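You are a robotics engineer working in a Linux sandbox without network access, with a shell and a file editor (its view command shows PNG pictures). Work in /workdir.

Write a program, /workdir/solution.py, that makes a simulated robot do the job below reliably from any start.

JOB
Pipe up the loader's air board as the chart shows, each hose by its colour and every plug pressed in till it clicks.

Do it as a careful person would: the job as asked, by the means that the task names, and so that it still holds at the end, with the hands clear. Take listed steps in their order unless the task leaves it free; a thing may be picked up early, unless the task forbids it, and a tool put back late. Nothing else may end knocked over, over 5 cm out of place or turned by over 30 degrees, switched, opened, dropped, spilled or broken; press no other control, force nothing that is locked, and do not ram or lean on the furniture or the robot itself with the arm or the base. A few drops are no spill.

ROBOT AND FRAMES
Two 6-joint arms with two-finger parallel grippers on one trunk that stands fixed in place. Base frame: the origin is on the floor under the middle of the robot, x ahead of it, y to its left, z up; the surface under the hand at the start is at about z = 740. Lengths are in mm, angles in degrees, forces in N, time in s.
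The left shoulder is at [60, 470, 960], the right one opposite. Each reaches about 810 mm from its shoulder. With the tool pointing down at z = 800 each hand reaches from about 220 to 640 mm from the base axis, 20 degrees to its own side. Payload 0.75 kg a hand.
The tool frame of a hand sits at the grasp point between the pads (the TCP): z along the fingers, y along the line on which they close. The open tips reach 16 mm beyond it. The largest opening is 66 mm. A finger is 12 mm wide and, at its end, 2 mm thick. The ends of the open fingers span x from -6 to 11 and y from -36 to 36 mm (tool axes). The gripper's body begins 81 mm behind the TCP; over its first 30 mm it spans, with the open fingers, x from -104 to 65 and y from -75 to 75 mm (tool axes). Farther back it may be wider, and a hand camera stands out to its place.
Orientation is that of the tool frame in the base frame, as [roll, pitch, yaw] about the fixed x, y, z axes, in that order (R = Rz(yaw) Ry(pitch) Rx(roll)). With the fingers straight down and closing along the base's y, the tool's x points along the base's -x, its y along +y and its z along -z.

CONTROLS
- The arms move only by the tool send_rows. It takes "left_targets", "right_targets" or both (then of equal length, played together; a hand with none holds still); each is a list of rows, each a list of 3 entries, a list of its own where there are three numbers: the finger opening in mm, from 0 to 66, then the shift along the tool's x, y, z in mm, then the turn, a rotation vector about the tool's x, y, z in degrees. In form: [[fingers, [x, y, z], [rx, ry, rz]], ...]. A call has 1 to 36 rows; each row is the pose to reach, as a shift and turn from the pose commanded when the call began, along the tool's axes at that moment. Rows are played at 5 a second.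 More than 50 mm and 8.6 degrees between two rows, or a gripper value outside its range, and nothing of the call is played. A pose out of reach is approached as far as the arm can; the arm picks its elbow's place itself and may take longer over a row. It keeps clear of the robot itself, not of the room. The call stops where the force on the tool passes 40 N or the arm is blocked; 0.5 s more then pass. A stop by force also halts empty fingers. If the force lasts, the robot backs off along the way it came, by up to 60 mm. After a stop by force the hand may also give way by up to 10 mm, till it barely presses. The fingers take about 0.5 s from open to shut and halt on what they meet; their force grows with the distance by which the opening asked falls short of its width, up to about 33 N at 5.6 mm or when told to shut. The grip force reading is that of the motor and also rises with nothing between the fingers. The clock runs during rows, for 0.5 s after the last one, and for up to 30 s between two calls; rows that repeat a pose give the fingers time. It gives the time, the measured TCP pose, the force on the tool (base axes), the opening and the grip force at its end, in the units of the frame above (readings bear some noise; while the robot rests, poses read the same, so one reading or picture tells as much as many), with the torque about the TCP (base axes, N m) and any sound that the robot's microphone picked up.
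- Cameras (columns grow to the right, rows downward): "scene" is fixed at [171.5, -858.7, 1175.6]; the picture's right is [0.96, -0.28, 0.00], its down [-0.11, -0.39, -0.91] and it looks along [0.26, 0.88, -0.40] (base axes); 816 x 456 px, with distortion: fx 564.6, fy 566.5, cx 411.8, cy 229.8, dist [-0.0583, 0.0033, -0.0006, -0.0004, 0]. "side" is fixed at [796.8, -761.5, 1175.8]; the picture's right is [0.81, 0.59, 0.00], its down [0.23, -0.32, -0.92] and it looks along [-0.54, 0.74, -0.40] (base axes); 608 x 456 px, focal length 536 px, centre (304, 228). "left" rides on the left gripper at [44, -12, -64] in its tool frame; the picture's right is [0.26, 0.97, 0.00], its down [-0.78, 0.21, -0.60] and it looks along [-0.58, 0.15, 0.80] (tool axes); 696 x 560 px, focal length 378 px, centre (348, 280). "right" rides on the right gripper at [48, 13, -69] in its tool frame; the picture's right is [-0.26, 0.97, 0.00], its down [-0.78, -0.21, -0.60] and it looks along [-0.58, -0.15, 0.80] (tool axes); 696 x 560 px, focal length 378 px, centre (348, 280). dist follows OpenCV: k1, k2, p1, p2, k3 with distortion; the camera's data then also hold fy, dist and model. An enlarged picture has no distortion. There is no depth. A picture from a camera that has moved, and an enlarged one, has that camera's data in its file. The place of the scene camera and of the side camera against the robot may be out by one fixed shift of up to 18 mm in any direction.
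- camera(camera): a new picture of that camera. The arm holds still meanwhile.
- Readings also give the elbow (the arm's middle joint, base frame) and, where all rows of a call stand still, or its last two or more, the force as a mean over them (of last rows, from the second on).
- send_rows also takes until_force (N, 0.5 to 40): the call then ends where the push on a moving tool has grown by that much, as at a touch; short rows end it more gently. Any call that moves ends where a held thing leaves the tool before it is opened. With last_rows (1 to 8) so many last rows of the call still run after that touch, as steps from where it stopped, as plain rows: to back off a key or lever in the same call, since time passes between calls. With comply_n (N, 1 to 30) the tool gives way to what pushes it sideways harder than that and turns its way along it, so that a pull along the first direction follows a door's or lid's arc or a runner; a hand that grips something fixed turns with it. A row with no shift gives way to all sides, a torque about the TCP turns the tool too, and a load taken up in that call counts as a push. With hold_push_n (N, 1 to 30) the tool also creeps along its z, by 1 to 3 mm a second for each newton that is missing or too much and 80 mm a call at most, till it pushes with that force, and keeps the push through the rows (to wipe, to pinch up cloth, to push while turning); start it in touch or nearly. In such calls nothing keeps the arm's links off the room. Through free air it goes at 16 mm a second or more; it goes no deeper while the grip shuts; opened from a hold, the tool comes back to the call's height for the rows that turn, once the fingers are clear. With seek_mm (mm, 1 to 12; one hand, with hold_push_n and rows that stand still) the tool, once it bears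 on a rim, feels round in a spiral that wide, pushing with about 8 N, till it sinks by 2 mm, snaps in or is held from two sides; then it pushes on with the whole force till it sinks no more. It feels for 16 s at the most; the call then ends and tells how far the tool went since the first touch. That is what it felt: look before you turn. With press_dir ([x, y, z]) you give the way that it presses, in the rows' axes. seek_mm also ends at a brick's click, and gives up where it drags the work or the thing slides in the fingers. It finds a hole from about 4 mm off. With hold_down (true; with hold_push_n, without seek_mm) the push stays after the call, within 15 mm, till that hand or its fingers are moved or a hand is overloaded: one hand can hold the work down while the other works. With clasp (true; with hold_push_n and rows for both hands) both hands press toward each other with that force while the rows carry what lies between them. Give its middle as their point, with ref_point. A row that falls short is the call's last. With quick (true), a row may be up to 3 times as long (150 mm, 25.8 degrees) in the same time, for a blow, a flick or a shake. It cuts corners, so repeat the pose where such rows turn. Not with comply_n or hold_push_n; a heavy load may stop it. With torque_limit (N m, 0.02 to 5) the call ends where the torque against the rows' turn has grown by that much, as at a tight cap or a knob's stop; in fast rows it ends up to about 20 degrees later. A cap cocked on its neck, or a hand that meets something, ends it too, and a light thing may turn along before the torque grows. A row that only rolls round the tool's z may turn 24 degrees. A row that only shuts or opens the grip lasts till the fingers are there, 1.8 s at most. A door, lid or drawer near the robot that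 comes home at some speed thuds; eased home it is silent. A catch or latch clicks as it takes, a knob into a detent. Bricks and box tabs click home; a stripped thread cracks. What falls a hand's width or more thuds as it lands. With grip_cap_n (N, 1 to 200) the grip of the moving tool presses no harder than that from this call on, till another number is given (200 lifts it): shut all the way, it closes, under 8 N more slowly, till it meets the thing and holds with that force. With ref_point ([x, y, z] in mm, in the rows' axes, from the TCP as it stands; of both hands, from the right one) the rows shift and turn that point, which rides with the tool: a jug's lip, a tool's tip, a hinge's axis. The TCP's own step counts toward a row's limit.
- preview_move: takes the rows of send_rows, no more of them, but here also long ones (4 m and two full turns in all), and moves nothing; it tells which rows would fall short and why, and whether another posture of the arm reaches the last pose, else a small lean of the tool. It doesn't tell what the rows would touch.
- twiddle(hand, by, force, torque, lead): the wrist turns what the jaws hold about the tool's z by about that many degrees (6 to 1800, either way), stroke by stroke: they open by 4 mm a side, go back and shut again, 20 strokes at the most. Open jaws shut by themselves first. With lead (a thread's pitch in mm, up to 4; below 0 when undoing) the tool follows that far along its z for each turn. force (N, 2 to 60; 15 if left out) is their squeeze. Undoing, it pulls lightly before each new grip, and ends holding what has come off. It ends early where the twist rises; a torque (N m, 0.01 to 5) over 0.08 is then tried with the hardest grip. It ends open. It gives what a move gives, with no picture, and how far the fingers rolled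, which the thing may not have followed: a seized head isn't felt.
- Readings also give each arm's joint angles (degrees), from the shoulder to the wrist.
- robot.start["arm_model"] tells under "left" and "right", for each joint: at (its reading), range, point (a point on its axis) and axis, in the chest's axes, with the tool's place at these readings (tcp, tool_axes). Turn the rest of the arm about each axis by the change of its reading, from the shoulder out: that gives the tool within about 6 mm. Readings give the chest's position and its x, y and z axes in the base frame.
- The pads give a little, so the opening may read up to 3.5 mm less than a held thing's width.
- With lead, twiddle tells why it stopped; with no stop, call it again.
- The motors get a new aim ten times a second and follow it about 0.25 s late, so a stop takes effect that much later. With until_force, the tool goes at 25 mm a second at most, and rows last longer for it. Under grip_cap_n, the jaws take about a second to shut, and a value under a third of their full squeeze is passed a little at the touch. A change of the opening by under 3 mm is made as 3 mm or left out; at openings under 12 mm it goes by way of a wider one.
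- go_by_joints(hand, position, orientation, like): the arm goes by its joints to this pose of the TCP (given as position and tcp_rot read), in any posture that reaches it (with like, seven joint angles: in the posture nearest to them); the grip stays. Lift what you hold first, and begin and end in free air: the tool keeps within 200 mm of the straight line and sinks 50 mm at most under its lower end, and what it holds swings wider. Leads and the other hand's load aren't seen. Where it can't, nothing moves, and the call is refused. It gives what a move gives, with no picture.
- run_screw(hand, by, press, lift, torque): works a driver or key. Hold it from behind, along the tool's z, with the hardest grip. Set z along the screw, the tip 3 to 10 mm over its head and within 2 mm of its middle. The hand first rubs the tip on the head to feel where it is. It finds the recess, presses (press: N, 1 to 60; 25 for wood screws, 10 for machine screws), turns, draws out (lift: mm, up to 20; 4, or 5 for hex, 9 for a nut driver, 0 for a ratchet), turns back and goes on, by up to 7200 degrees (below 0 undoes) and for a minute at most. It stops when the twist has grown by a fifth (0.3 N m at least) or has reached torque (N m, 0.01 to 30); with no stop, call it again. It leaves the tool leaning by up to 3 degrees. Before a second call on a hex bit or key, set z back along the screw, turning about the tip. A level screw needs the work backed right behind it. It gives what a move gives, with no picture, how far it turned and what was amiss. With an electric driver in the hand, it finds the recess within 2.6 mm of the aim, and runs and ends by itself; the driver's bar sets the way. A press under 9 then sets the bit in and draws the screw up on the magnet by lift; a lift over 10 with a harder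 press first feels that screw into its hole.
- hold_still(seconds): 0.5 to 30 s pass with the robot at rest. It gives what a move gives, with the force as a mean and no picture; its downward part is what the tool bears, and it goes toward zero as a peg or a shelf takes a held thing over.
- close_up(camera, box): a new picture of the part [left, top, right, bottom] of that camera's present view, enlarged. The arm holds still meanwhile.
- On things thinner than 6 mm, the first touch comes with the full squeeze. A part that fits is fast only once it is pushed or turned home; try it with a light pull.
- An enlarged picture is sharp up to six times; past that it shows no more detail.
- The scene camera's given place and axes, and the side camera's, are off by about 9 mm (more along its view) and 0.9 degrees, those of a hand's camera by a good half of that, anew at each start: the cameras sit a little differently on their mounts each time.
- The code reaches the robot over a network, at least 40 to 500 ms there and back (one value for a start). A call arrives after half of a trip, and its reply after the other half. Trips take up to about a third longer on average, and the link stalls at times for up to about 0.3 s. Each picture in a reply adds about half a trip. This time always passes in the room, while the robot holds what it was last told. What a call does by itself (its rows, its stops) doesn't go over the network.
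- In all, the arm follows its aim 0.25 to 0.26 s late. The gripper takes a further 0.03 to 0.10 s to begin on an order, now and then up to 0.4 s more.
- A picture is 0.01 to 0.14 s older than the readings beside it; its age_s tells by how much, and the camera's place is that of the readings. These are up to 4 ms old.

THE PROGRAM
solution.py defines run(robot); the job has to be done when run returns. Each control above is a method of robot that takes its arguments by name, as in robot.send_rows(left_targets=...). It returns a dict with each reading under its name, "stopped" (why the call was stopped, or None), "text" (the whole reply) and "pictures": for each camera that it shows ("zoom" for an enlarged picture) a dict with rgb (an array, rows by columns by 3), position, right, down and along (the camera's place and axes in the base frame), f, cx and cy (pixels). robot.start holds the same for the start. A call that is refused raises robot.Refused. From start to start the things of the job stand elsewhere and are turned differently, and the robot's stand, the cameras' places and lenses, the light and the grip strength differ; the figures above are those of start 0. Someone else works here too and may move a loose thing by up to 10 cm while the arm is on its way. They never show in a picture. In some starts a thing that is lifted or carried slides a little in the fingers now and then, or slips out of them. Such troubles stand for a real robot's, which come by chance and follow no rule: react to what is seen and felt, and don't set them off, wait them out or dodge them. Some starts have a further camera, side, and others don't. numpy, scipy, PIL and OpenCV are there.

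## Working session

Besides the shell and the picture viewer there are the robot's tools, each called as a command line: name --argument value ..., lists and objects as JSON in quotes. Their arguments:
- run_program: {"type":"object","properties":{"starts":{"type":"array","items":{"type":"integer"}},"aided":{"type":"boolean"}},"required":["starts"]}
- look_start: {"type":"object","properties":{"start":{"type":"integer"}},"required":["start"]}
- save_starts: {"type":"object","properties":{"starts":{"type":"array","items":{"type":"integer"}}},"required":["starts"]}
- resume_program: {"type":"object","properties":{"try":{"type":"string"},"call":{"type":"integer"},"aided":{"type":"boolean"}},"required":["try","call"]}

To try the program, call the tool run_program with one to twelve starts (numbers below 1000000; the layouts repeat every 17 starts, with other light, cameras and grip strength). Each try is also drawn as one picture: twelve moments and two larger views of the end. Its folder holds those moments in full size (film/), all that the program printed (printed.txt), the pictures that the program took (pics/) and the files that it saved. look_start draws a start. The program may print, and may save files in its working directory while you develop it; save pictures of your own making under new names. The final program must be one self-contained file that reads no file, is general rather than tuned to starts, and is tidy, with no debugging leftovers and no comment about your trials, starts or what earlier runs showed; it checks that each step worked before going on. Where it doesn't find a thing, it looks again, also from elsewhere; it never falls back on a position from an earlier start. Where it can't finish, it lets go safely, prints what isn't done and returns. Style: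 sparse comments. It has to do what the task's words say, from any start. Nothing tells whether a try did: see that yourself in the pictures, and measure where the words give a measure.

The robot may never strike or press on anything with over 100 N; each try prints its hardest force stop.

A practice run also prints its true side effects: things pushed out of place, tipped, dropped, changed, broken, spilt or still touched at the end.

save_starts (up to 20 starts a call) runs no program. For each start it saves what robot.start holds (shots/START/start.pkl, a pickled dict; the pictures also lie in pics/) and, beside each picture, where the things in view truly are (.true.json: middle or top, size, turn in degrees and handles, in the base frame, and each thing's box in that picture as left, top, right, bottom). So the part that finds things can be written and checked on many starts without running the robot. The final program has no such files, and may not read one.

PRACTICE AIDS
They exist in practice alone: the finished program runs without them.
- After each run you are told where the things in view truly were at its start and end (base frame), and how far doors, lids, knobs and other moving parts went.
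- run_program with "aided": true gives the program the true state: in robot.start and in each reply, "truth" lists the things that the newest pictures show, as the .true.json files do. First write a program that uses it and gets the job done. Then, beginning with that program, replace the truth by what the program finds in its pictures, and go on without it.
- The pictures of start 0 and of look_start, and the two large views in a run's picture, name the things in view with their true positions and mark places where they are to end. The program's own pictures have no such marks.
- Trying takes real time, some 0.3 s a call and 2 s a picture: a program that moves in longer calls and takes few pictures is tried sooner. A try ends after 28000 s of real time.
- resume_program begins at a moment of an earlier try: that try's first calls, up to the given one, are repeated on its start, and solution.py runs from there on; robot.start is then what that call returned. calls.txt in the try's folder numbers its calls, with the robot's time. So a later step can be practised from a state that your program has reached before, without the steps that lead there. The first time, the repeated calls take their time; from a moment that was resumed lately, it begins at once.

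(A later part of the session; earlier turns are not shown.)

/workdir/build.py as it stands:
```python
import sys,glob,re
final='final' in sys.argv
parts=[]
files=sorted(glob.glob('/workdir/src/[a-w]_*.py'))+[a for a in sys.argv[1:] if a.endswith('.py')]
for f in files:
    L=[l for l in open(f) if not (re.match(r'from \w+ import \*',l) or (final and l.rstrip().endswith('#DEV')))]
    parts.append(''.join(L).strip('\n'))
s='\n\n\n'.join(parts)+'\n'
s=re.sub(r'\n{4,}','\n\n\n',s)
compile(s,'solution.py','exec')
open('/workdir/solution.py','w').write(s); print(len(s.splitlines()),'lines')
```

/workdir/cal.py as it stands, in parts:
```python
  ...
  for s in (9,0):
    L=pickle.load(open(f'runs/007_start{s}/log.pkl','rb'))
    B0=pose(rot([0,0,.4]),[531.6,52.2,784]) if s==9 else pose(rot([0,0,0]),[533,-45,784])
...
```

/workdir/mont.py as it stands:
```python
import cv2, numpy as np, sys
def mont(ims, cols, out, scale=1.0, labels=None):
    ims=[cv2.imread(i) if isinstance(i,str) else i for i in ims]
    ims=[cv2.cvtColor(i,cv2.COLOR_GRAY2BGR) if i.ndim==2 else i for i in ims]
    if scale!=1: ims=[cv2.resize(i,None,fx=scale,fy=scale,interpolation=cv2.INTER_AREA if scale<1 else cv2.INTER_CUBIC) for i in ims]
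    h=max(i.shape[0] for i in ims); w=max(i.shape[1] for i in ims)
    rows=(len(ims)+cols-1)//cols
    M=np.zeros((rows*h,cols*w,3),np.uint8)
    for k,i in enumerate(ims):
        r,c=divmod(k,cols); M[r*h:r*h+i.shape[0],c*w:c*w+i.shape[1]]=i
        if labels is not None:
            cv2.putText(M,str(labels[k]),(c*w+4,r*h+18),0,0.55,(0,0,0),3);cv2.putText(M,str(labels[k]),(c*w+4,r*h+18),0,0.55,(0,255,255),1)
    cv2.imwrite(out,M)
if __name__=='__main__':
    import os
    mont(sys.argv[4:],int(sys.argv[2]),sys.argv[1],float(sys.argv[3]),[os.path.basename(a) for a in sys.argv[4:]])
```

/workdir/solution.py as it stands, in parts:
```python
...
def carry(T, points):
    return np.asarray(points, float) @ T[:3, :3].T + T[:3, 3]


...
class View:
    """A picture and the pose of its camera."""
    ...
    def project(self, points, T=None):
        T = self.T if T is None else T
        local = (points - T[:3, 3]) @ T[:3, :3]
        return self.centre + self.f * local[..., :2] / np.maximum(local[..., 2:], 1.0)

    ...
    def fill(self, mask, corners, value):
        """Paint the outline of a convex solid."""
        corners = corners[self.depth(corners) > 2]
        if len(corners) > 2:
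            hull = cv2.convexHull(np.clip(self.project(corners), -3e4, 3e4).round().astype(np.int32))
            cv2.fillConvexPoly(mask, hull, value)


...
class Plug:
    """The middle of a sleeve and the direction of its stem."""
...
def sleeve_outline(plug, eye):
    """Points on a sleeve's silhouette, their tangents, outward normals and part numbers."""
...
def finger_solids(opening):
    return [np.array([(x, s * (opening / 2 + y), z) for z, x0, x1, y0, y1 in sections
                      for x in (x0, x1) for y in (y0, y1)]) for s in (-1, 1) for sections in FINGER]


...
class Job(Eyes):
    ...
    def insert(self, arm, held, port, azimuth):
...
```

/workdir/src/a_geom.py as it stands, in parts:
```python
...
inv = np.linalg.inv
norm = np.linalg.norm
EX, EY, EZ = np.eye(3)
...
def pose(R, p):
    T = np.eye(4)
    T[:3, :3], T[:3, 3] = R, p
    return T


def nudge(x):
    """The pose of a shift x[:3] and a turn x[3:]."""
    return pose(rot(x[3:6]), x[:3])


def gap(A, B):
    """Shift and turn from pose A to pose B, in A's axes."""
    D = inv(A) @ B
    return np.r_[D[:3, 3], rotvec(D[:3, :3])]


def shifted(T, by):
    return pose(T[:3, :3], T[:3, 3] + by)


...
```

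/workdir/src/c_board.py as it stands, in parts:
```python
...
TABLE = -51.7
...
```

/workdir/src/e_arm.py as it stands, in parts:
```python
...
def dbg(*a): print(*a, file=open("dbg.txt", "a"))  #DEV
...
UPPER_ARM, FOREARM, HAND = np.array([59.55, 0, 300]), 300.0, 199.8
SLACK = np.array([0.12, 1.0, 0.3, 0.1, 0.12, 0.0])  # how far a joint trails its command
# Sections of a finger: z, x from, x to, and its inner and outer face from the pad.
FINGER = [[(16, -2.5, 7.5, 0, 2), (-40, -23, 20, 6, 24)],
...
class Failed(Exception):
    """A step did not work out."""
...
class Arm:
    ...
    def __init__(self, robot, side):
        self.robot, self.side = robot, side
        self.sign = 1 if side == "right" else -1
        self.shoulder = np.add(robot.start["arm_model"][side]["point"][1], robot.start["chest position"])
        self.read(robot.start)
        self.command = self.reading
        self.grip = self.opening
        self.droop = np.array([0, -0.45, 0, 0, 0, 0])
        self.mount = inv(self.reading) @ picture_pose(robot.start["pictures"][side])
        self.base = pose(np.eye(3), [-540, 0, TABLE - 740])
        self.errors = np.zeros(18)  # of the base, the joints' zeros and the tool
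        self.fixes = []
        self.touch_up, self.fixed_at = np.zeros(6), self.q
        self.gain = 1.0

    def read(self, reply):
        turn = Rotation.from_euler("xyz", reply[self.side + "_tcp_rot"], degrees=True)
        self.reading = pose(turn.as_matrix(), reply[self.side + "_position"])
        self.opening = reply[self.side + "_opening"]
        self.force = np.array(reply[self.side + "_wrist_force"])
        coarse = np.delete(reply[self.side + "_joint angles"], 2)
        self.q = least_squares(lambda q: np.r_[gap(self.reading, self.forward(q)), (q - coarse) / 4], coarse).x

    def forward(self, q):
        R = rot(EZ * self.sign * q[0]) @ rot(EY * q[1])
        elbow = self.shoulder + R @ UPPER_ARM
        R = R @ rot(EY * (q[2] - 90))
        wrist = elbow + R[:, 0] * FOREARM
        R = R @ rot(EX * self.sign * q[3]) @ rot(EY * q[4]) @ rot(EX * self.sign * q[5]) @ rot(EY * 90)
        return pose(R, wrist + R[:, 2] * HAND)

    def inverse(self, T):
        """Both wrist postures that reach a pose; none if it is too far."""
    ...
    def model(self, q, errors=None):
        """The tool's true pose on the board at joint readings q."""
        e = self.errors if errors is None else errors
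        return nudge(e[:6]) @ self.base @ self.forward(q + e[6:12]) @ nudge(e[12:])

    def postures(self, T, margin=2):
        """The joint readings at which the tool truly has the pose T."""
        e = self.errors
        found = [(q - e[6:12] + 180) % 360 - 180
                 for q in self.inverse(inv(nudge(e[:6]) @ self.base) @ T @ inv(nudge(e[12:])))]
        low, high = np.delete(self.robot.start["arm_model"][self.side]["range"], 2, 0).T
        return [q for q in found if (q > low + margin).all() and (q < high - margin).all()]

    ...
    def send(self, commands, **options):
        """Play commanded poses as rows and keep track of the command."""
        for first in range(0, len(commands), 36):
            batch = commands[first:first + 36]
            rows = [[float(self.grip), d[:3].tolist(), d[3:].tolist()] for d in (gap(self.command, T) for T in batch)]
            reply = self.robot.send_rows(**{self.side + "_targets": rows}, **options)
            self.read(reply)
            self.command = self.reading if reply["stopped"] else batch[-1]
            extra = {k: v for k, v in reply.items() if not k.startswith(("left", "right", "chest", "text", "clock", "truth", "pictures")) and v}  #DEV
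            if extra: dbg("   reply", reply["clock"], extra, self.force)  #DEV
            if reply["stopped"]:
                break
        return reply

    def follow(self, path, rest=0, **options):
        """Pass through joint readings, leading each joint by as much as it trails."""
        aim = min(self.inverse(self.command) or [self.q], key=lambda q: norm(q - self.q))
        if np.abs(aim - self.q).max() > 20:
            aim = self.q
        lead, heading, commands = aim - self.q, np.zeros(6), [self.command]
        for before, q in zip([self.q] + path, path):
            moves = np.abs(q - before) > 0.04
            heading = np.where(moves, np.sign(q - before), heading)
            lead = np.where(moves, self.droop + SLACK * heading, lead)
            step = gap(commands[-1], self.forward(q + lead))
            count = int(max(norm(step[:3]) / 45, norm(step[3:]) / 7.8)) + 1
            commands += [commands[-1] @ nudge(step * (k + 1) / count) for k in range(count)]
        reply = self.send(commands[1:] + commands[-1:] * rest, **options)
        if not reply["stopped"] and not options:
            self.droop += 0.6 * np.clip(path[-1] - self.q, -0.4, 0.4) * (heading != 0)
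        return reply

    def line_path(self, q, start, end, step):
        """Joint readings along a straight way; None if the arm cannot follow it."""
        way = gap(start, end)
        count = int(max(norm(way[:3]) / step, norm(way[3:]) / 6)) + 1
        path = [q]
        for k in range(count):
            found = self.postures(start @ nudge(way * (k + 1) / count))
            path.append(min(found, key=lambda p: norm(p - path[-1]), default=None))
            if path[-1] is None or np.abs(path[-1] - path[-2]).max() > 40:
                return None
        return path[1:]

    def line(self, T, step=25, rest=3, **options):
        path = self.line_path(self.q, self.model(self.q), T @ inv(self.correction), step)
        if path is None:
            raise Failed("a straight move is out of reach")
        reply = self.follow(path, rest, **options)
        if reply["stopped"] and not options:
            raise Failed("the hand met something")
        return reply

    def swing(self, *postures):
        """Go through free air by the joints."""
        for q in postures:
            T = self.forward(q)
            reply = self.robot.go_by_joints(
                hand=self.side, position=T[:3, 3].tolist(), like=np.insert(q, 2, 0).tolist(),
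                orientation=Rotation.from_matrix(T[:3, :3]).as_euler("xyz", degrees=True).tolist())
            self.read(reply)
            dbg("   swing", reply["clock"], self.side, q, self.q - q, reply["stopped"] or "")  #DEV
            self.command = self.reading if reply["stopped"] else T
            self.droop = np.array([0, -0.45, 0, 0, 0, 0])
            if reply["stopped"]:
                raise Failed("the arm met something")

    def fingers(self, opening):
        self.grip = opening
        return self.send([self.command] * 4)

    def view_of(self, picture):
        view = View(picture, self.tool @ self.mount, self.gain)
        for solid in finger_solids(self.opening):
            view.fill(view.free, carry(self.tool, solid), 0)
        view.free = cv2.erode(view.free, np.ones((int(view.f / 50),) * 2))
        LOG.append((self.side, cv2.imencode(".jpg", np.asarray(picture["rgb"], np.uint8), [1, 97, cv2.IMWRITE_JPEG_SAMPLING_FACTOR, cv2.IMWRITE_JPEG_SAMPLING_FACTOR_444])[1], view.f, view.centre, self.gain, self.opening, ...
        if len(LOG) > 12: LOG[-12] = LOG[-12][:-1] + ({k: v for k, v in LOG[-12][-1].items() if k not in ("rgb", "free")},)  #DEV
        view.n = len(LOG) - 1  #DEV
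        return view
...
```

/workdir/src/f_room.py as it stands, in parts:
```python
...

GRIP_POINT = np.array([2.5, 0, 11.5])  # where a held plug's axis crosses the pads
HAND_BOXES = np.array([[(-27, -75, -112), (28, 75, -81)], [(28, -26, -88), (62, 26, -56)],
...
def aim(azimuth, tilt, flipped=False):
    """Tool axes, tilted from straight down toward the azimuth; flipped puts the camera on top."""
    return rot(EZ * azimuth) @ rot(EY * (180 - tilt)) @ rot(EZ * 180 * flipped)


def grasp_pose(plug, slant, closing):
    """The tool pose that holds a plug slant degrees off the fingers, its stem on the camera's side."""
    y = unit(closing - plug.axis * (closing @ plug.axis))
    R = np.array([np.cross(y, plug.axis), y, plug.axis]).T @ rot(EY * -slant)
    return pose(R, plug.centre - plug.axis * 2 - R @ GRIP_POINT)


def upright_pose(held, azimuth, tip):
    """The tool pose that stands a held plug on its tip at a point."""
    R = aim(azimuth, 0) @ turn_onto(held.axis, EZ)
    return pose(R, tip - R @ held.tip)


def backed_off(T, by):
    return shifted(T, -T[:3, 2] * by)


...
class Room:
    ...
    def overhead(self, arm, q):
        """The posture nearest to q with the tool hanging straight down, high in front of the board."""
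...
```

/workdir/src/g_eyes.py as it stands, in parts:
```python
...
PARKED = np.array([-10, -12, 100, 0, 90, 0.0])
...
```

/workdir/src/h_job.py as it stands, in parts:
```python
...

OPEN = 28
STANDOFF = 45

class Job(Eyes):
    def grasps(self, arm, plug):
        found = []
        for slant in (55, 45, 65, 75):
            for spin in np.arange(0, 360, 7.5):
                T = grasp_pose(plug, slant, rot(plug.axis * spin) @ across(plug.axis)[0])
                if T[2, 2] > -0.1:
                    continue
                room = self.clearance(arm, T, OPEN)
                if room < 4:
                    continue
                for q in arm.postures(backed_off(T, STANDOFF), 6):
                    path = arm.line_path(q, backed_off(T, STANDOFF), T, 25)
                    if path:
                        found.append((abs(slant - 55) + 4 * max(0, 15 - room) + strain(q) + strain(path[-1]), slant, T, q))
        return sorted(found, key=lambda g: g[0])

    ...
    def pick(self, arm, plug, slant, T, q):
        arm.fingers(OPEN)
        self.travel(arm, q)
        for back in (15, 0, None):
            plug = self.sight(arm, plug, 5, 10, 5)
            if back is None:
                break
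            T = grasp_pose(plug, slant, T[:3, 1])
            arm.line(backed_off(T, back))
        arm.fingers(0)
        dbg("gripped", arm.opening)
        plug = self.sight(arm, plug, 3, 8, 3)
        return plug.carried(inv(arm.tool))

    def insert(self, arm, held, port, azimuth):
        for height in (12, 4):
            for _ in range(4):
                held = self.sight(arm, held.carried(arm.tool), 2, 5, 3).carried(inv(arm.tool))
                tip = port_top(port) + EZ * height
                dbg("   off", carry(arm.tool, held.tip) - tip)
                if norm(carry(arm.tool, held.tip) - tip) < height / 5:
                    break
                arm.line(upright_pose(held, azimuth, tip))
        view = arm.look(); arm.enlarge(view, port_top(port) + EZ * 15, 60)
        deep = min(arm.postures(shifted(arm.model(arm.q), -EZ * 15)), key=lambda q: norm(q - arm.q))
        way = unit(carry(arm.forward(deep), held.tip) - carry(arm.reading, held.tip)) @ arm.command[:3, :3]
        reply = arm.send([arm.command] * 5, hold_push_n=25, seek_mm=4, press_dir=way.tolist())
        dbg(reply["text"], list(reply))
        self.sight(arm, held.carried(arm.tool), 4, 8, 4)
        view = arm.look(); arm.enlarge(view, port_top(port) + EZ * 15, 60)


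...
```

View /workdir/runs/009_start9/film.png

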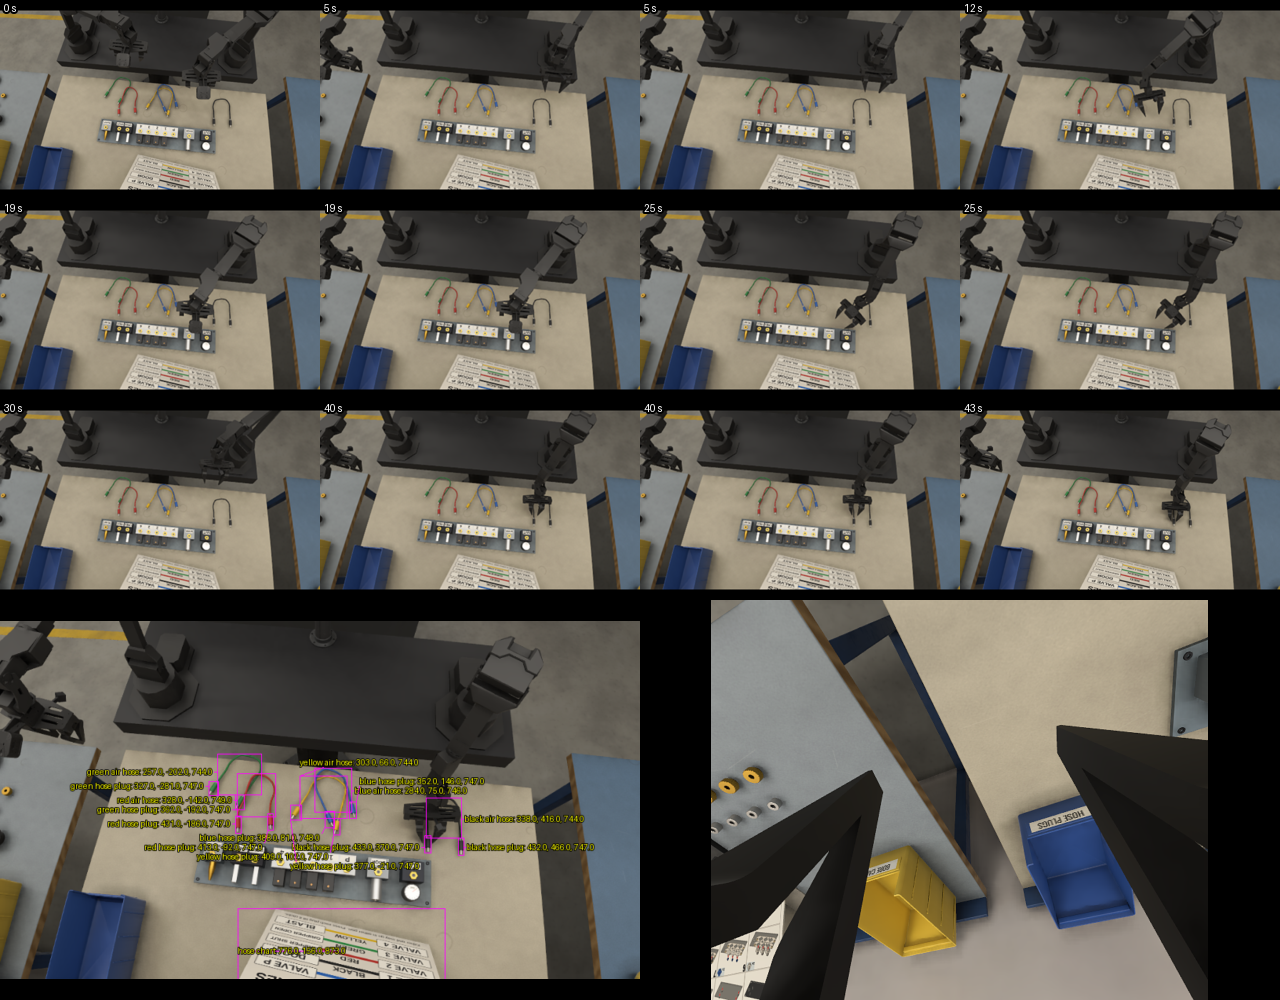

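```bash
cd /workdir && cat > src/x_fric.py <<'EOF'
def run(robot):
    job = Job(robot); D=[]
    job.arms[1].swing(PARKED)
    arm = job.arms[0]
    for T0 in (pose(aim(8,35,True),[-110,320,30]), pose(aim(-10,55),[-30,80,90])):
        q=min(arm.postures(T0),key=strain); arm.swing(job.overhead(arm,q),q)
        def log(tag):
            c=min(arm.inverse(arm.command), key=lambda q: norm(q - arm.q)); D.append((tag,c,arm.q.copy(),arm.reading[:3,3]-arm.command[:3,3],arm.force))
        log('swing')
        for k in range(3): arm.send([arm.command]*2); log('rest')
        for d in (-EZ,EZ,EX,-EX,EY,-EY):
            for k in range(8): arm.send([shifted(arm.command,d*3)]*2); log('s3 %s'%d.astype(int))
        for n in (10,5,1):
            for d in (-EZ,EZ):
                arm.send([shifted(arm.command,d*30*(k+1)/n) for k in range(n)]); log('n%d %s'%(n,d.astype(int)))
                arm.send([arm.command]*2); log('rest')
                arm.send([arm.command]*10); log('rest')
    pickle.dump(D,open('D.pkl','wb'))
EOF
python3 build.py src/x_fric.py
```

```text
1041 lines
```

run_program --starts '[9]'

```text
start 9: the program ran to its end; ended at 182 s after 143 calls; force stops 0; side effects: none; picture: runs/010_start9/film.png
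truly, at the start (base frame, mm): blue air hose middle [284.0, 75.0, 746.0]; blue hose plug middle [352.0, 146.0, 747.0], turned -73.0 degrees; blue hose plug middle [388.0, 81.0, 748.0], turned -62.0 degrees; black air hose middle [338.0, 416.0, 744.0]; black hose plug middle [432.0, 466.0, 747.0], turned -89.0 degrees; black hose plug middle [433.0, 370.0, 747.0], turned -89.0 degrees; red air hose middle [328.0, -142.0, 749.0]; red hose plug middle [413.0, -92.0, 747.0], turned -79.0 degrees; red hose plug middle [431.0, -186.0, 747.0], turned -80.0 degrees; green air hose middle [257.0, -202.0, 744.0]; green hose plug middle [362.0, -192.0, 747.0], turned -112.0 degrees; green hose plug middle [327.0, -281.0, 747.0], turned -112.0 degrees; yellow air hose middle [303.0, 66.0, 744.0]; yellow hose plug middle [409.0, 102.0, 747.0], turned -100.0 degrees; yellow hose plug middle [377.0, -21.0, 747.0], turned -115.0 degrees
truly, at the end (base frame, mm): blue air hose middle [284.0, 75.0, 746.0]; blue hose plug middle [352.0, 146.0, 747.0], turned -73.0 degrees; blue hose plug middle [388.0, 81.0, 748.0], turned -62.0 degrees; black air hose middle [338.0, 416.0, 744.0]; black hose plug middle [432.0, 466.0, 747.0], turned -89.0 degrees; black hose plug middle [433.0, 370.0, 747.0], turned -89.0 degrees; red air hose middle [328.0, -142.0, 749.0]; red hose plug middle [413.0, -92.0, 747.0], turned -79.0 degrees; red hose plug middle [431.0, -186.0, 747.0], turned -80.0 degrees; green air hose middle [257.0, -202.0, 744.0]; green hose plug middle [362.0, -192.0, 747.0], turned -112.0 degrees; green hose plug middle [327.0, -281.0, 747.0], turned -112.0 degrees; yellow air hose middle [303.0, 66.0, 744.0]; yellow hose plug middle [409.0, 102.0, 747.0], turned -100.0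 degrees; yellow hose plug middle [377.0, -21.0, 747.0], turned -115.0 degrees; hose chart middle [776.0, 156.0, 873.0], turned -97.0 degrees
```

```bash
cd /workdir && cat plot.py | head -30; python3 -c "
import pickle,numpy as np
D=pickle.load(open('runs/010_start9/D.pkl','rb'))
f=lambda v,k:' '.join('%d'%round(x*k) for x in v)
for i,(t,c,q,e,F) in enumerate(D):
    if i%70<28 or i%70>=52: print(t[:13],'|',f((c-D[i-1][1])[:3],100) if t not in('rest','swing') else '','|',f(c-q,100),'|',f(e,1))
"
```

```text
import cv2,numpy as np
def plot(series,title='',w=420,h=320,dots=True,lines=True):
    im=np.full((h,w,3),255,np.uint8)
    X=np.concatenate([s[0] for s in series]);Y=np.concatenate([s[1] for s in series])
    x0,x1,y0,y1=X.min(),X.max()+1e-9,Y.min(),Y.max()+1e-9
    f=lambda x,y:(int(45+(x-x0)/(x1-x0)*(w-55)),int(h-25-(y-y0)/(y1-y0)*(h-45)))
    for t in np.linspace(0,1,5):
        x=x0+t*(x1-x0);y=y0+t*(y1-y0)
        cv2.line(im,f(x,y0),f(x,y1),(220,)*3);cv2.line(im,f(x0,y),f(x1,y),(220,)*3)
        cv2.putText(im,'%.3g'%x,(f(x,y0)[0]-15,h-8),0,.35,(0,0,0));cv2.putText(im,'%.3g'%y,(2,f(x0,y)[1]+4),0,.35,(0,0,0))
    for s,c in zip(series,[(200,0,0),(0,0,200),(0,150,0),(0,0,0),(200,0,200),(0,150,200)]*5):
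        P=[f(x,y) for x,y in zip(*s)]
        if lines: cv2.polylines(im,[np.array(P)],False,c)
        if dots:
            for p in P: cv2.circle(im,p,2,c,-1)
    cv2.putText(im,title,(50,13),0,.45,(0,0,0)); return im
swing |  | 10 -24 20 64 -26 -101 | 2 1 0
rest |  | 9 -26 11 73 -19 -99 | 1 1 -1
rest |  | 6 -22 3 76 -20 -105 | 1 1 -1
rest |  | 3 -23 1 67 -21 -93 | 0 1 -1
s3 [ 0  0 -1] | 0 53 5 | 2 -8 -1 67 -25 -96 | 1 1 0
s3 [ 0  0 -1] | 0 54 4 | 3 -17 -2 78 -27 -103 | 1 1 -1
s3 [ 0  0 -1] | 0 54 4 | 8 -23 -2 73 -15 -87 | 0 1 -1
s3 [ 0  0 -1] | 0 55 3 | 2 -16 -5 94 -29 -126 | 1 1 0
s3 [ 0  0 -1] | 0 55 3 | -10 -14 -2 30 -32 -67 | 0 1 -1
s3 [ 0  0 -1] | 0 55 2 | -17 -25 -5 91 -32 -126 | 0 0 -1
s3 [ 0  0 -1] | 0 56 1 | -19 -26 -3 52 -38 -92 | 0 0 -1
s3 [ 0  0 -1] | 0 56 1 | -11 -24 -6 66 -28 -99 | 0 0 -1
s3 [0 0 1] | 0 -56 -1 | -10 -79 -10 66 -20 -102 | -2 1 -5
s3 [0 0 1] | 0 -56 -1 | -10 -134 -14 102 -14 -125 | -3 2 -9
s3 [0 0 1] | 0 -55 -2 | -7 -189 -18 85 -2 -112 | -5 3 -13
s3 [0 0 1] | 0 -55 -3 | -3 -203 -19 69 3 -98 | -5 3 -14
s3 [0 0 1] | 0 -55 -3 | -1 -186 -24 85 12 -116 | -5 3 -13
s3 [0 0 1] | 0 -54 -4 | -2 -194 -32 118 24 -153 | -5 3 -14
s3 [0 0 1] | 0 -54 -4 | -2 -186 -35 66 32 -87 | -6 3 -14
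s3 [0 0 1] | 0 -53 -5 | -3 -181 -46 44 14 -85 | -6 4 -14
s3 [1 0 0] | -30 30 -55 | -33 -148 -93 41 2 -87 | -9 3 -14
s3 [1 0 0] | -30 31 -56 | -23 -117 -90 80 1 -119 | -8 3 -11
s3 [1 0 0] | -29 31 -56 | -25 -79 -104 86 -12 -118 | -8 4 -9
s3 [1 0 0] | -29 31 -56 | -14 -53 -108 97 -4 -118 | -7 4 -8
s3 [1 0 0] | -28 31 -57 | -2 -24 -103 58 -2 -77 | -6 4 -6
s3 [1 0 0] | -28 31 -57 | -15 6 -116 66 -15 -97 | -7 4 -4
s3 [1 0 0] | -28 31 -57 | -14 -5 -102 81 -9 -108 | -6 3 -4
s3 [1 0 0] | -27 31 -58 | -6 -12 -100 82 -5 -96 | -6 3 -5
n10 [ 0  0 -1 | 0 551 22 | 2 -1 -49 -14 -9 -5 | -3 3 -2
rest |  | 2 -3 -48 6 -10 -15 | -3 2 -2
rest |  | -1 -8 -42 3 -11 -14 | -3 2 -2
n10 [0 0 1] | 0 -551 -22 | 17 -198 -50 52 46 -41 | -7 4 -16
rest |  | 18 -195 -46 51 46 -45 | -6 4 -15
rest |  | 11 -187 -37 36 30 -40 | -6 4 -14
n5 [ 0  0 -1] | 0 551 22 | 15 -31 -17 69 2 -70 | -1 2 -2
rest |  | 15 -40 -18 86 2 -89 | -1 2 -3
rest |  | 12 -43 -18 91 1 -97 | -1 2 -3
n5 [0 0 1] | 0 -551 -22 | 16 -231 -37 103 38 -114 | -6 4 -17
rest |  | 18 -227 -35 94 41 -110 | -6 4 -17
rest |  | 16 -221 -26 86 28 -107 | -5 4 -16
n1 [ 0  0 -1] | 0 551 22 | 2 0 -9 -16 -23 -43 | 0 1 0
rest |  | 4 -19 -14 24 -17 -48 | -1 2 -2
rest |  | 6 -20 -19 28 -7 -44 | -1 2 -2
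n1 [0 0 1] | 0 -551 -22 | 3 -200 -34 165 35 -170 | -5 3 -14
rest |  | 12 -185 -35 111 36 -141 | -5 3 -14
rest |  | 10 -177 -42 110 35 -141 | -5 3 -13
swing |  | -5 -26 5 -27 -35 14 | 0 1 -3
rest |  | -3 -32 -3 -8 -26 5 | 0 1 -3
rest |  | -3 -34 -4 -16 -24 15 | -1 1 -4
rest |  | -9 -40 -5 -15 -36 6 | -1 1 -4
s3 [ 0  0 -1] | 0 34 7 | -5 -45 -2 -26 -34 29 | -1 2 -5
s3 [ 0  0 -1] | 0 34 6 | -5 -53 3 -21 -33 23 | -1 1 -5
s3 [ 0  0 -1] | 0 34 5 | -4 -43 5 -14 -24 12 | 0 1 -4
s3 [ 0  0 -1] | 0 35 5 | -5 -45 0 -11 -28 17 | -1 1 -5
s3 [ 0  0 -1] | 0 35 4 | -4 -37 -3 5 -25 -11 | 0 1 -4
s3 [ 0  0 -1] | 0 35 4 | -4 -40 3 -8 -34 2 | 0 1 -4
s3 [ 0  0 -1] | 0 36 3 | -4 -34 0 -8 -27 9 | 0 1 -3
s3 [ 0  0 -1] | 0 36 3 | -4 -33 -4 -5 -28 5 | -1 1 -3
s3 [0 0 1] | 0 -36 -3 | -3 -70 -12 28 -18 -34 | -1 2 -7
s3 [0 0 1] | 0 -36 -3 | -3 -105 -18 28 -20 -33 | -2 2 -11
s3 [0 0 1] | 0 -35 -4 | -4 -138 -29 22 -12 -52 | -2 3 -15
s3 [0 0 1] | 0 -35 -4 | -2 -172 -38 32 3 -51 | -3 3 -19
s3 [0 0 1] | 0 -35 -5 | -1 -207 -41 17 8 -46 | -4 4 -23
s3 [0 0 1] | 0 -34 -5 | -4 -238 -43 -9 6 -18 | -4 5 -27
s3 [0 0 1] | 0 -34 -6 | -4 -269 -46 -17 11 -4 | -5 5 -31
s3 [0 0 1] | 0 -34 -7 | -5 -278 -49 -22 -2 -12 | -5 5 -32
s3 [1 0 0] | -29 29 -55 | -25 -245 -74 -7 -19 -20 | -7 5 -30
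s3 [1 0 0] | -29 29 -56 | -25 -215 -94 13 -31 -50 | -7 5 -28
s3 [1 0 0] | -28 30 -57 | -17 -183 -107 27 -22 -52 | -6 6 -25
s3 [1 0 0] | -28 30 -57 | -24 -154 -89 16 -26 -46 | -6 4 -21
s3 [1 0 0] | -28 30 -58 | -15 -125 -83 8 -26 -29 | -5 4 -18
s3 [1 0 0] | -28 31 -59 | -20 -91 -102 21 -25 -46 | -5 4 -16
s3 [1 0 0] | -28 31 -59 | -21 -61 -97 8 -29 -42 | -5 4 -12
s3 [1 0 0] | -27 31 -60 | -18 -31 -106 16 -25 -41 | -5 4 -10
n10 [ 0  0 -1 | 0 351 40 | 3 -42 -17 -38 -25 15 | -1 3 -6
rest |  | 0 -46 -10 -57 -32 29 | -1 3 -6
rest |  | 2 -53 -8 -47 -24 26 | -1 2 -6
n10 [0 0 1] | 0 -351 -40 | -5 -292 -43 -1 15 -22 | -5 5 -33
rest |  | -4 -287 -40 -10 16 -16 | -5 5 -32
rest |  | -8 -279 -27 -17 -1 -14 | -4 4 -30
n5 [ 0  0 -1] | 0 351 40 | -6 -45 13 -67 -24 47 | -1 1 -5
rest |  | -7 -49 10 -44 -28 23 | -1 1 -5
rest |  | -8 -56 7 -46 -25 25 | -1 1 -6
n5 [0 0 1] | 0 -351 -40 | -7 -283 -37 35 18 -59 | -4 4 -31
rest |  | -4 -279 -38 30 20 -57 | -4 4 -30
rest |  | -2 -273 -34 33 20 -59 | -4 4 -30
n1 [ 0  0 -1] | 0 351 40 | -1 -6 -20 -39 -21 1 | -1 2 -2
rest |  | -5 -22 -14 -9 -28 -20 | -1 2 -3
rest |  | -1 -26 -30 3 -16 -27 | -1 2 -4
n1 [0 0 1] | 0 -351 -40 | -1 -247 -73 55 25 -67 | -5 5 -29
rest |  | -2 -232 -78 35 19 -64 | -5 5 -28
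rest |  | -4 -225 -76 35 16 -65 | -5 5 -27
```

```bash
cd /workdir && python3 - <<'EOF'
p='src/e_arm.py'; s=open(p).read()
s=s.replace('''SLACK = np.array([0.12, 1.0, 0.3, 0.1, 0.12, 0.0])  # how far a joint trails its command
''','')
s=s.replace('''        self.droop = np.array([0, -0.45, 0, 0, 0, 0])
        self.mount''','''        # How far each joint trails its command while its reading falls or rises.
        self.slack = np.array([[-0.2, -2.2, -0.9, -0.3, -0.3, -0.2], [0.2, -0.4, 0.0, 0.3, 0.3, 0.2]])
        self.mount''')
a=s.index('    def follow('); b=s.index('    def line_path(')
s=s[:a]+'''    def follow(self, path, rest=0, **options):
        """Pass through joint readings, leading each joint by as much as it trails."""
        lead = min(self.inverse(self.command) or [self.q], key=lambda q: norm(q - self.q)) - self.q
        if np.abs(lead).max() > 20:
            lead = self.slack.mean(0)
        heading, last, commands = np.zeros(6), self.q, [self.command]
        for q in path:
            moves = np.abs(q - last) > 0.03
            heading, last = np.where(moves, np.sign(q - last), heading), np.where(moves, q, last)
            lead = np.where(moves, np.where(heading < 0, *self.slack), lead)
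            step = gap(commands[-1], self.forward(q + lead))
            count = int(max(norm(step[:3]) / 45, norm(step[3:]) / 7.8)) + 1
            commands += [commands[-1] @ nudge(step * (k + 1) / count) for k in range(count)]
        reply = self.send(commands[1:] + commands[-1:] * rest, **options)
        if not reply["stopped"] and not options:
            self.slack += 0.7 * np.clip(path[-1] - self.q, -0.4, 0.4) * [heading < 0, heading > 0]
        dbg("   follow", reply["clock"], len(commands) - 1, heading.astype(int), ((self.q - path[-1]) * 100).astype(int), (self.model(self.q) - self.model(path[-1]))[:3, 3])  #DEV
        return reply

'''+s[b:]
a=s.index('    def line('); b=s.index('    def swing(')
s=s[:a]+'''    def line(self, T, step=25, within=5):
        """Go straight to a pose, step mm a row, and correct till the tool is within so many mm."""
        for _ in range(3):
            path = self.line_path(self.q, self.model(self.q), T @ inv(self.correction), step)
            if path is None:
                raise Failed("a straight move is out of reach")
            if self.follow(path, 2)["stopped"]:
                raise Failed("the hand met something")
            if norm(gap(self.tool, T)[:3]) < within:
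                break

'''+s[b:]
s=s.replace('''            T = self.forward(q)
            reply = self.robot.go_by''','''            T, way = self.forward(q), q - self.q
            reply = self.robot.go_by''')
s=s.replace('''            self.droop = np.array([0, -0.45, 0, 0, 0, 0])
            if reply["stopped"]:
                raise Failed("the arm met something")
''','''            if reply["stopped"]:
                raise Failed("the arm met something")
            self.slack += 0.3 * np.clip(q - self.q - self.slack, -0.5, 0.5) * [way < -4, way > 4]
''')
open(p,'w').write(s)
p='src/h_job.py'; s=open(p).read()
s=s.replace('for back in (15, 0, None)','for back in (10, 0, None)').replace('arm.line(backed_off(T, back))','arm.line(backed_off(T, back), 2.5 + back / 2, 0.8 + back / 10)').replace('arm.line(upright_pose(held, azimuth, tip))','arm.line(upright_pose(held, azimuth, tip), 4, height / 6)')
open(p,'w').write(s)
EOF
python3 build.py
```

```text
1024 lines
```

run_program --starts '[9]'

```text
start 9: the program crashed; ended at 52 s after 41 calls; force stops 0; side effects: ab black door is still touched; picture: runs/011_start9/film.png
truly, at the start (base frame, mm): blue air hose middle [284.0, 75.0, 746.0]; blue hose plug middle [352.0, 146.0, 747.0], turned -73.0 degrees; blue hose plug middle [388.0, 81.0, 748.0], turned -62.0 degrees; black air hose middle [338.0, 416.0, 744.0]; black hose plug middle [432.0, 466.0, 747.0], turned -89.0 degrees; black hose plug middle [433.0, 370.0, 747.0], turned -89.0 degrees; red air hose middle [328.0, -142.0, 749.0]; red hose plug middle [413.0, -92.0, 747.0], turned -79.0 degrees; red hose plug middle [431.0, -186.0, 747.0], turned -80.0 degrees; green air hose middle [257.0, -202.0, 744.0]; green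 hose plug middle [362.0, -192.0, 747.0], turned -112.0 degrees; green hose plug middle [327.0, -281.0, 747.0], turned -112.0 degrees; yellow air hose middle [303.0, 66.0, 744.0]; yellow hose plug middle [409.0, 102.0, 747.0], turned -100.0 degrees; yellow hose plug middle [377.0, -21.0, 747.0], turned -115.0 degrees
truly, at the end (base frame, mm): blue air hose middle [284.0, 75.0, 746.0]; blue hose plug middle [352.0, 146.0, 747.0], turned -73.0 degrees; blue hose plug middle [388.0, 81.0, 748.0], turned -62.0 degrees; black air hose middle [341.0, 407.0, 791.0]; black hose plug middle [431.0, 471.0, 748.0], turned -73.0 degrees; black hose plug middle [434.0, 367.0, 848.0], turned -90.0 degrees; red air hose middle [328.0, -142.0, 749.0]; red hose plug middle [413.0, -92.0, 747.0], turned -79.0 degrees; red hose plug middle [431.0, -186.0, 747.0], turned -80.0 degrees; green air hose middle [257.0, -202.0, 744.0]; green hose plug middle [362.0, -192.0, 747.0], turned -112.0 degrees; green hose plug middle [327.0, -281.0, 747.0], turned -112.0 degrees; yellow air hose middle [303.0, 66.0, 744.0]; yellow hose plug middle [409.0, 102.0, 747.0], turned -100.0 degrees; yellow hose plug middle [377.0, -21.0, 747.0], turned -115.0 degrees; hose chart middle [776.0, 156.0, 873.0], turned -97.0 degrees
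Traceback (most recent call last):
  File "solution.py", line 1013, in run
    arm.swing(job.overhead(arm, arm.q)); robot.camera(camera="side")
    ~~~~~~~~~^^^^^^^^^^^^^^^^^^^^^^^^^^
  File "solution.py", line 623, in swing
    reply = self.robot.go_by_joints(
Refused: it found no way there; nothing moved
```

```bash
cd /workdir && sed -n '/^\[</,$p' runs/011_start9/dbg.txt | tail -n +2 | grep -v '^right_\|^chest' | cut -c1-420
```

```text
   swing 39.5 left [ 27.6  16.  140.7  82.9 -20.9 119.9] [-0.1  0.1  0.6  0.2  0.4 -0.4] 
   look 10 left met 0.00 [-0.   0.1  0.  -0.   0.1 -0.1]
   sight 10 <black [-104.3  320.4  -44. ] [100   2  -3] 0.90> in hand <black [11.4  1.5 57.4] [81 -1 58] 0.90>
   follow 41.8 5 [-1  1 -1 -1  1  1] [   3   16   -8 -203   -2  210] [ 1.7 -1.9  0.1]
   follow 43.0 1 [-1 -1  1  1  0 -1] [-15  10  -1 -61  29  52] [ 0.  -0.2 -0.8]
   look 11 left met 0.00 [-0.   0.1  0.  -0.  -0.   0. ]
   sight 11 <black [-104.2  320.5  -44.4] [100   2  -3] 0.89> in hand <black [ 4.4 -0.5 22.3] [82  0 57] 0.89>
   follow 45.0 4 [-1  1 -1 -1 -1  1] [  1 -10 -29  34 -12 -38] [ 2.4 -0.7  1.7]
   follow 46.5 2 [ 0  1  1 -1  1  1] [ -2  -9 -25  -8 -12  26] [ 2.5 -0.6  1.7]
   follow 47.9 2 [ 0  1  1  1  1 -1] [ -6  -9 -18 -49 -13  91] [ 2.4 -0.5  1.6]
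   look 12 left met 0.00 [-0.  0.  0.  0. -0. -0.]
   sight 12 <black [-104.1  320.7  -44.1] [100   2   0] 0.90> in hand <black [ 1.4 -0.5 12.7] [83  0 55] 0.90>
gripped 13.3
   look 13 left met 0.00 [-0. -0.  0. -0.  0.  0.]
   sight 13 <black [-104.7  319.5  -43.8] [100   0   2] 0.89> in hand <black [ 2.9  0.1 11.9] [85  2 53] 0.89>
   follow 51.8 4 [-1 -1 -1  1 -1 -1] [ 34  30 -53 110 -63 -58] [ 0.5 -1.7 -0.3]
```

```bash
cd /workdir && cat > off.py <<'EOF'
import sys,os,pickle,types
os.chdir('/workdir/tmp')
exec(open('/workdir/solution.py').read())
sys.path.insert(0,'/workdir')
from mont import mont
def fake(start=9):
    r=types.SimpleNamespace(start=pickle.load(open(f'/workdir/shots/{start%17}/start.pkl','rb')),Refused=KeyError); return Job(r)
def load(run):
    import glob
    d=sorted(glob.glob(f'/workdir/runs/*{run}'))[-1]
    return pickle.load(open(d+'/log.pkl','rb'))
def getview(L,n):
    side,jpg,f,c,gain,op,mount,q,d=L[n]
    v=View(dict(rgb=cv2.imdecode(jpg,1),f=f,cx=c[0]+.5,cy=c[1]+.5),d['T'],gain); v.__dict__.update(d)
    v.tool=v.T@inv(mount); v.q=q; v.side=side; v.opening=op
    for solid in finger_solids(op): v.fill(v.free,carry(v.tool,solid),0)
    v.free=cv2.erode(v.free,np.ones((int(v.f/50),)*2)); return v
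def draw(v,plugs=None,dots=True):
    im=np.clip(v.rgb[...,::-1],0,255).astype(np.uint8).copy()
    if plugs is None: plugs=[Plug(*p) for p in getattr(v,'plugs',[])]
    if dots:
        for p in getattr(v,'dots',[]): cv2.circle(im,tuple((p*8).astype(int)),8,(0,255,0),-1,16,3)
    for pl in plugs:
        for p in v.project(sleeve_outline(pl,v.eye)[0]): cv2.circle(im,tuple((p*8).astype(int)),9,(255,0,255),-1,16,3)
        t=v.project(pl.tip).astype(int); cv2.circle(im,tuple(t),3,(255,255,0),-1)
    if v.T[2,1]>0.2: im=im[::-1,::-1].copy()
    for i,pl in enumerate(plugs): cv2.putText(im,'%s %.2f'%(pl.colour,pl.score),(500,25+22*i),0,.7,(255,255,0),2)
    return im
def show(run,ns,cols=3,scale=.7,**k):
    L=load(run); mont([draw(getview(L,n),**k) for n in ns],cols,'/workdir/tmp/a.png',scale,[str(n) for n in ns])
if __name__=='__main__':
    ns=[int(a) for a in sys.argv[2:]]; show(sys.argv[1],ns,min(len(ns),4 if len(ns)>6 else 3),.5 if len(ns)>6 else .65)
EOF
python3 - <<'EOF'
from off import *
j=fake(); a=j.arms[0]; a.base[:2,3]=[-531,-52]; a.errors[6:12]=[0.5,-0.3,0.2,-4.8,-1.2,4.9]
q0=np.array([27.6,-2,140.7,70,-20.9,133]); q=j.overhead(a,q0); print(q)
for p in np.linspace(q0,q,8): T=a.forward(p); print(T[:3,3],T[:3,2],carry(T,[-110,0,-110]))
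EOF
```

```text
[ 22.   -4.5 108.5   4.8  77.2 168. ]
[435.5 349.5 912.4] [ 0.8 -0.  -0.6] [280.9 345.5 894.9]
[440.2 301.6 926. ] [ 0.7 -0.2 -0.6] [287.1 327.1 915. ]
[432.6 267.  938.2] [ 0.6 -0.4 -0.7] [286.5 320.3 937.3]
[417.4 248.8 947.3] [ 0.5 -0.5 -0.7] [282.5 325.  961.7]
[399.1 248.2 954.3] [ 0.3 -0.5 -0.8] [277.9 339.3 989.1]
[381.5 264.4 961.6] [ 0.2 -0.4 -0.9] [ 274.   359.7 1021.1]
[366.3 294.5 972.9] [ 0.  -0.3 -1. ] [ 270.5  382.  1058.8]
[353.3 334.4 991.7] [-0.1 -0.1 -1. ] [ 266.5  401.5 1102. ]
```

```bash
cd /workdir && python3 - <<'EOF'
p='src/e_arm.py'; s=open(p).read()
a=s.index('    def swing('); b=s.index('    def fingers(')
s=s[:a]+'''    def swing(self, *postures):
        """Go through free air by the joints."""
        for q in postures:
            count = int(np.abs((q - self.q) / JOINT_STEP).max()) + 2
            ease = (1 - np.cos(np.linspace(0, np.pi, count + 1)[1:, None])) / 2
            if self.follow(self.q + (q - self.q) * ease, 1)["stopped"]:
                raise Failed("the arm met something")
            dbg("   swing", self.side, q, self.q - q)  #DEV
            if np.abs(self.q - q).max() > 25:
                self.change_posture(q)

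    def change_posture(self, q):
        T = self.forward(q)
        dbg("!! change_posture")  #DEV
        try:
            reply = self.robot.go_by_joints(
                hand=self.side, position=T[:3, 3].tolist(), like=np.insert(q, 2, 0).tolist(),
                orientation=Rotation.from_matrix(T[:3, :3]).as_euler("xyz", degrees=True).tolist())
        except self.robot.Refused:
            raise Failed("the arm cannot take up a posture") from None
        self.read(reply)
        self.command = self.reading if reply["stopped"] else T
        if reply["stopped"]:
            raise Failed("the arm met something")

'''+s[b:]
s=s.replace('''# Sections of a finger''','''JOINT_STEP = np.array([4, 4, 4, 5, 4, 5])  # in a row
# Sections of a finger''')
s=s.replace('''        dbg("   follow",''','''        if rest != 1: dbg("   follow",''')
open(p,'w').write(s)
p='src/f_room.py'; s=open(p).read()
s=s.replace('''    return pose(R, plug.centre - plug.axis * 2 - R @ GRIP_POINT)
''','''    T = pose(R, plug.centre - plug.axis * 2 - R @ GRIP_POINT)
    lowest = carry(T, [(x, y, 16) for x in (-2.5, 7.5) for y in (-OPEN / 2 - 2, OPEN / 2 + 2)])[:, 2].min()
    return shifted(T, EZ * max(0, TABLE + 0.5 - lowest))
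''').replace('GRIP_POINT = ','OPEN = 28\nGRIP_POINT = ')
open(p,'w').write(s)
p='src/h_job.py'; s=open(p).read()
s=s.replace('OPEN = 28\n','').replace('found.append((abs(slant - 55)','found.append((20 * abs(norm(carry(T, GRIP_POINT) - plug.centre + 2 * plug.axis)) + abs(slant - 55)')
open(p,'w').write(s)
EOF
python3 build.py
```

```text
1038 lines
```

run_program --starts '[9]'

```text
start 9: the program ran to its end; ended at 148 s after 84 calls; force stops 0; side effects: none; picture: runs/012_start9/film.png
truly, at the start (base frame, mm): blue air hose middle [284.0, 75.0, 746.0]; blue hose plug middle [352.0, 146.0, 747.0], turned -73.0 degrees; blue hose plug middle [388.0, 81.0, 748.0], turned -62.0 degrees; black air hose middle [338.0, 416.0, 744.0]; black hose plug middle [432.0, 466.0, 747.0], turned -89.0 degrees; black hose plug middle [433.0, 370.0, 747.0], turned -89.0 degrees; red air hose middle [328.0, -142.0, 749.0]; red hose plug middle [413.0, -92.0, 747.0], turned -79.0 degrees; red hose plug middle [431.0, -186.0, 747.0], turned -80.0 degrees; green air hose middle [257.0, -202.0, 744.0]; green hose plug middle [362.0, -192.0, 747.0], turned -112.0 degrees; green hose plug middle [327.0, -281.0, 747.0], turned -112.0 degrees; yellow air hose middle [303.0, 66.0, 744.0]; yellow hose plug middle [409.0, 102.0, 747.0], turned -100.0 degrees; yellow hose plug middle [377.0, -21.0, 747.0], turned -115.0 degrees
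truly, at the end (base frame, mm): blue air hose middle [284.0, 75.0, 746.0]; blue hose plug middle [352.0, 146.0, 747.0], turned -73.0 degrees; blue hose plug middle [388.0, 81.0, 748.0], turned -62.0 degrees; black air hose middle [513.0, 166.0, 874.0]; black hose plug middle [479.0, 167.0, 763.0], turned 65.0 degrees; black hose plug middle [536.0, 224.0, 809.0], turned 59.0 degrees; red air hose middle [328.0, -142.0, 749.0]; red hose plug middle [413.0, -92.0, 747.0], turned -79.0 degrees; red hose plug middle [431.0, -186.0, 747.0], turned -80.0 degrees; green air hose middle [257.0, -202.0, 744.0]; green hose plug middle [362.0, -192.0, 747.0], turned -112.0 degrees; green hose plug middle [327.0, -281.0, 747.0], turned -112.0 degrees; yellow air hose middle [303.0, 66.0, 744.0]; yellow hose plug middle [409.0, 102.0, 747.0], turned -100.0 degrees; yellow hose plug middle [377.0, -21.0, 747.0], turned -115.0 degrees; hose chart middle [776.0, 156.0, 873.0], turned -97.0 degrees
```

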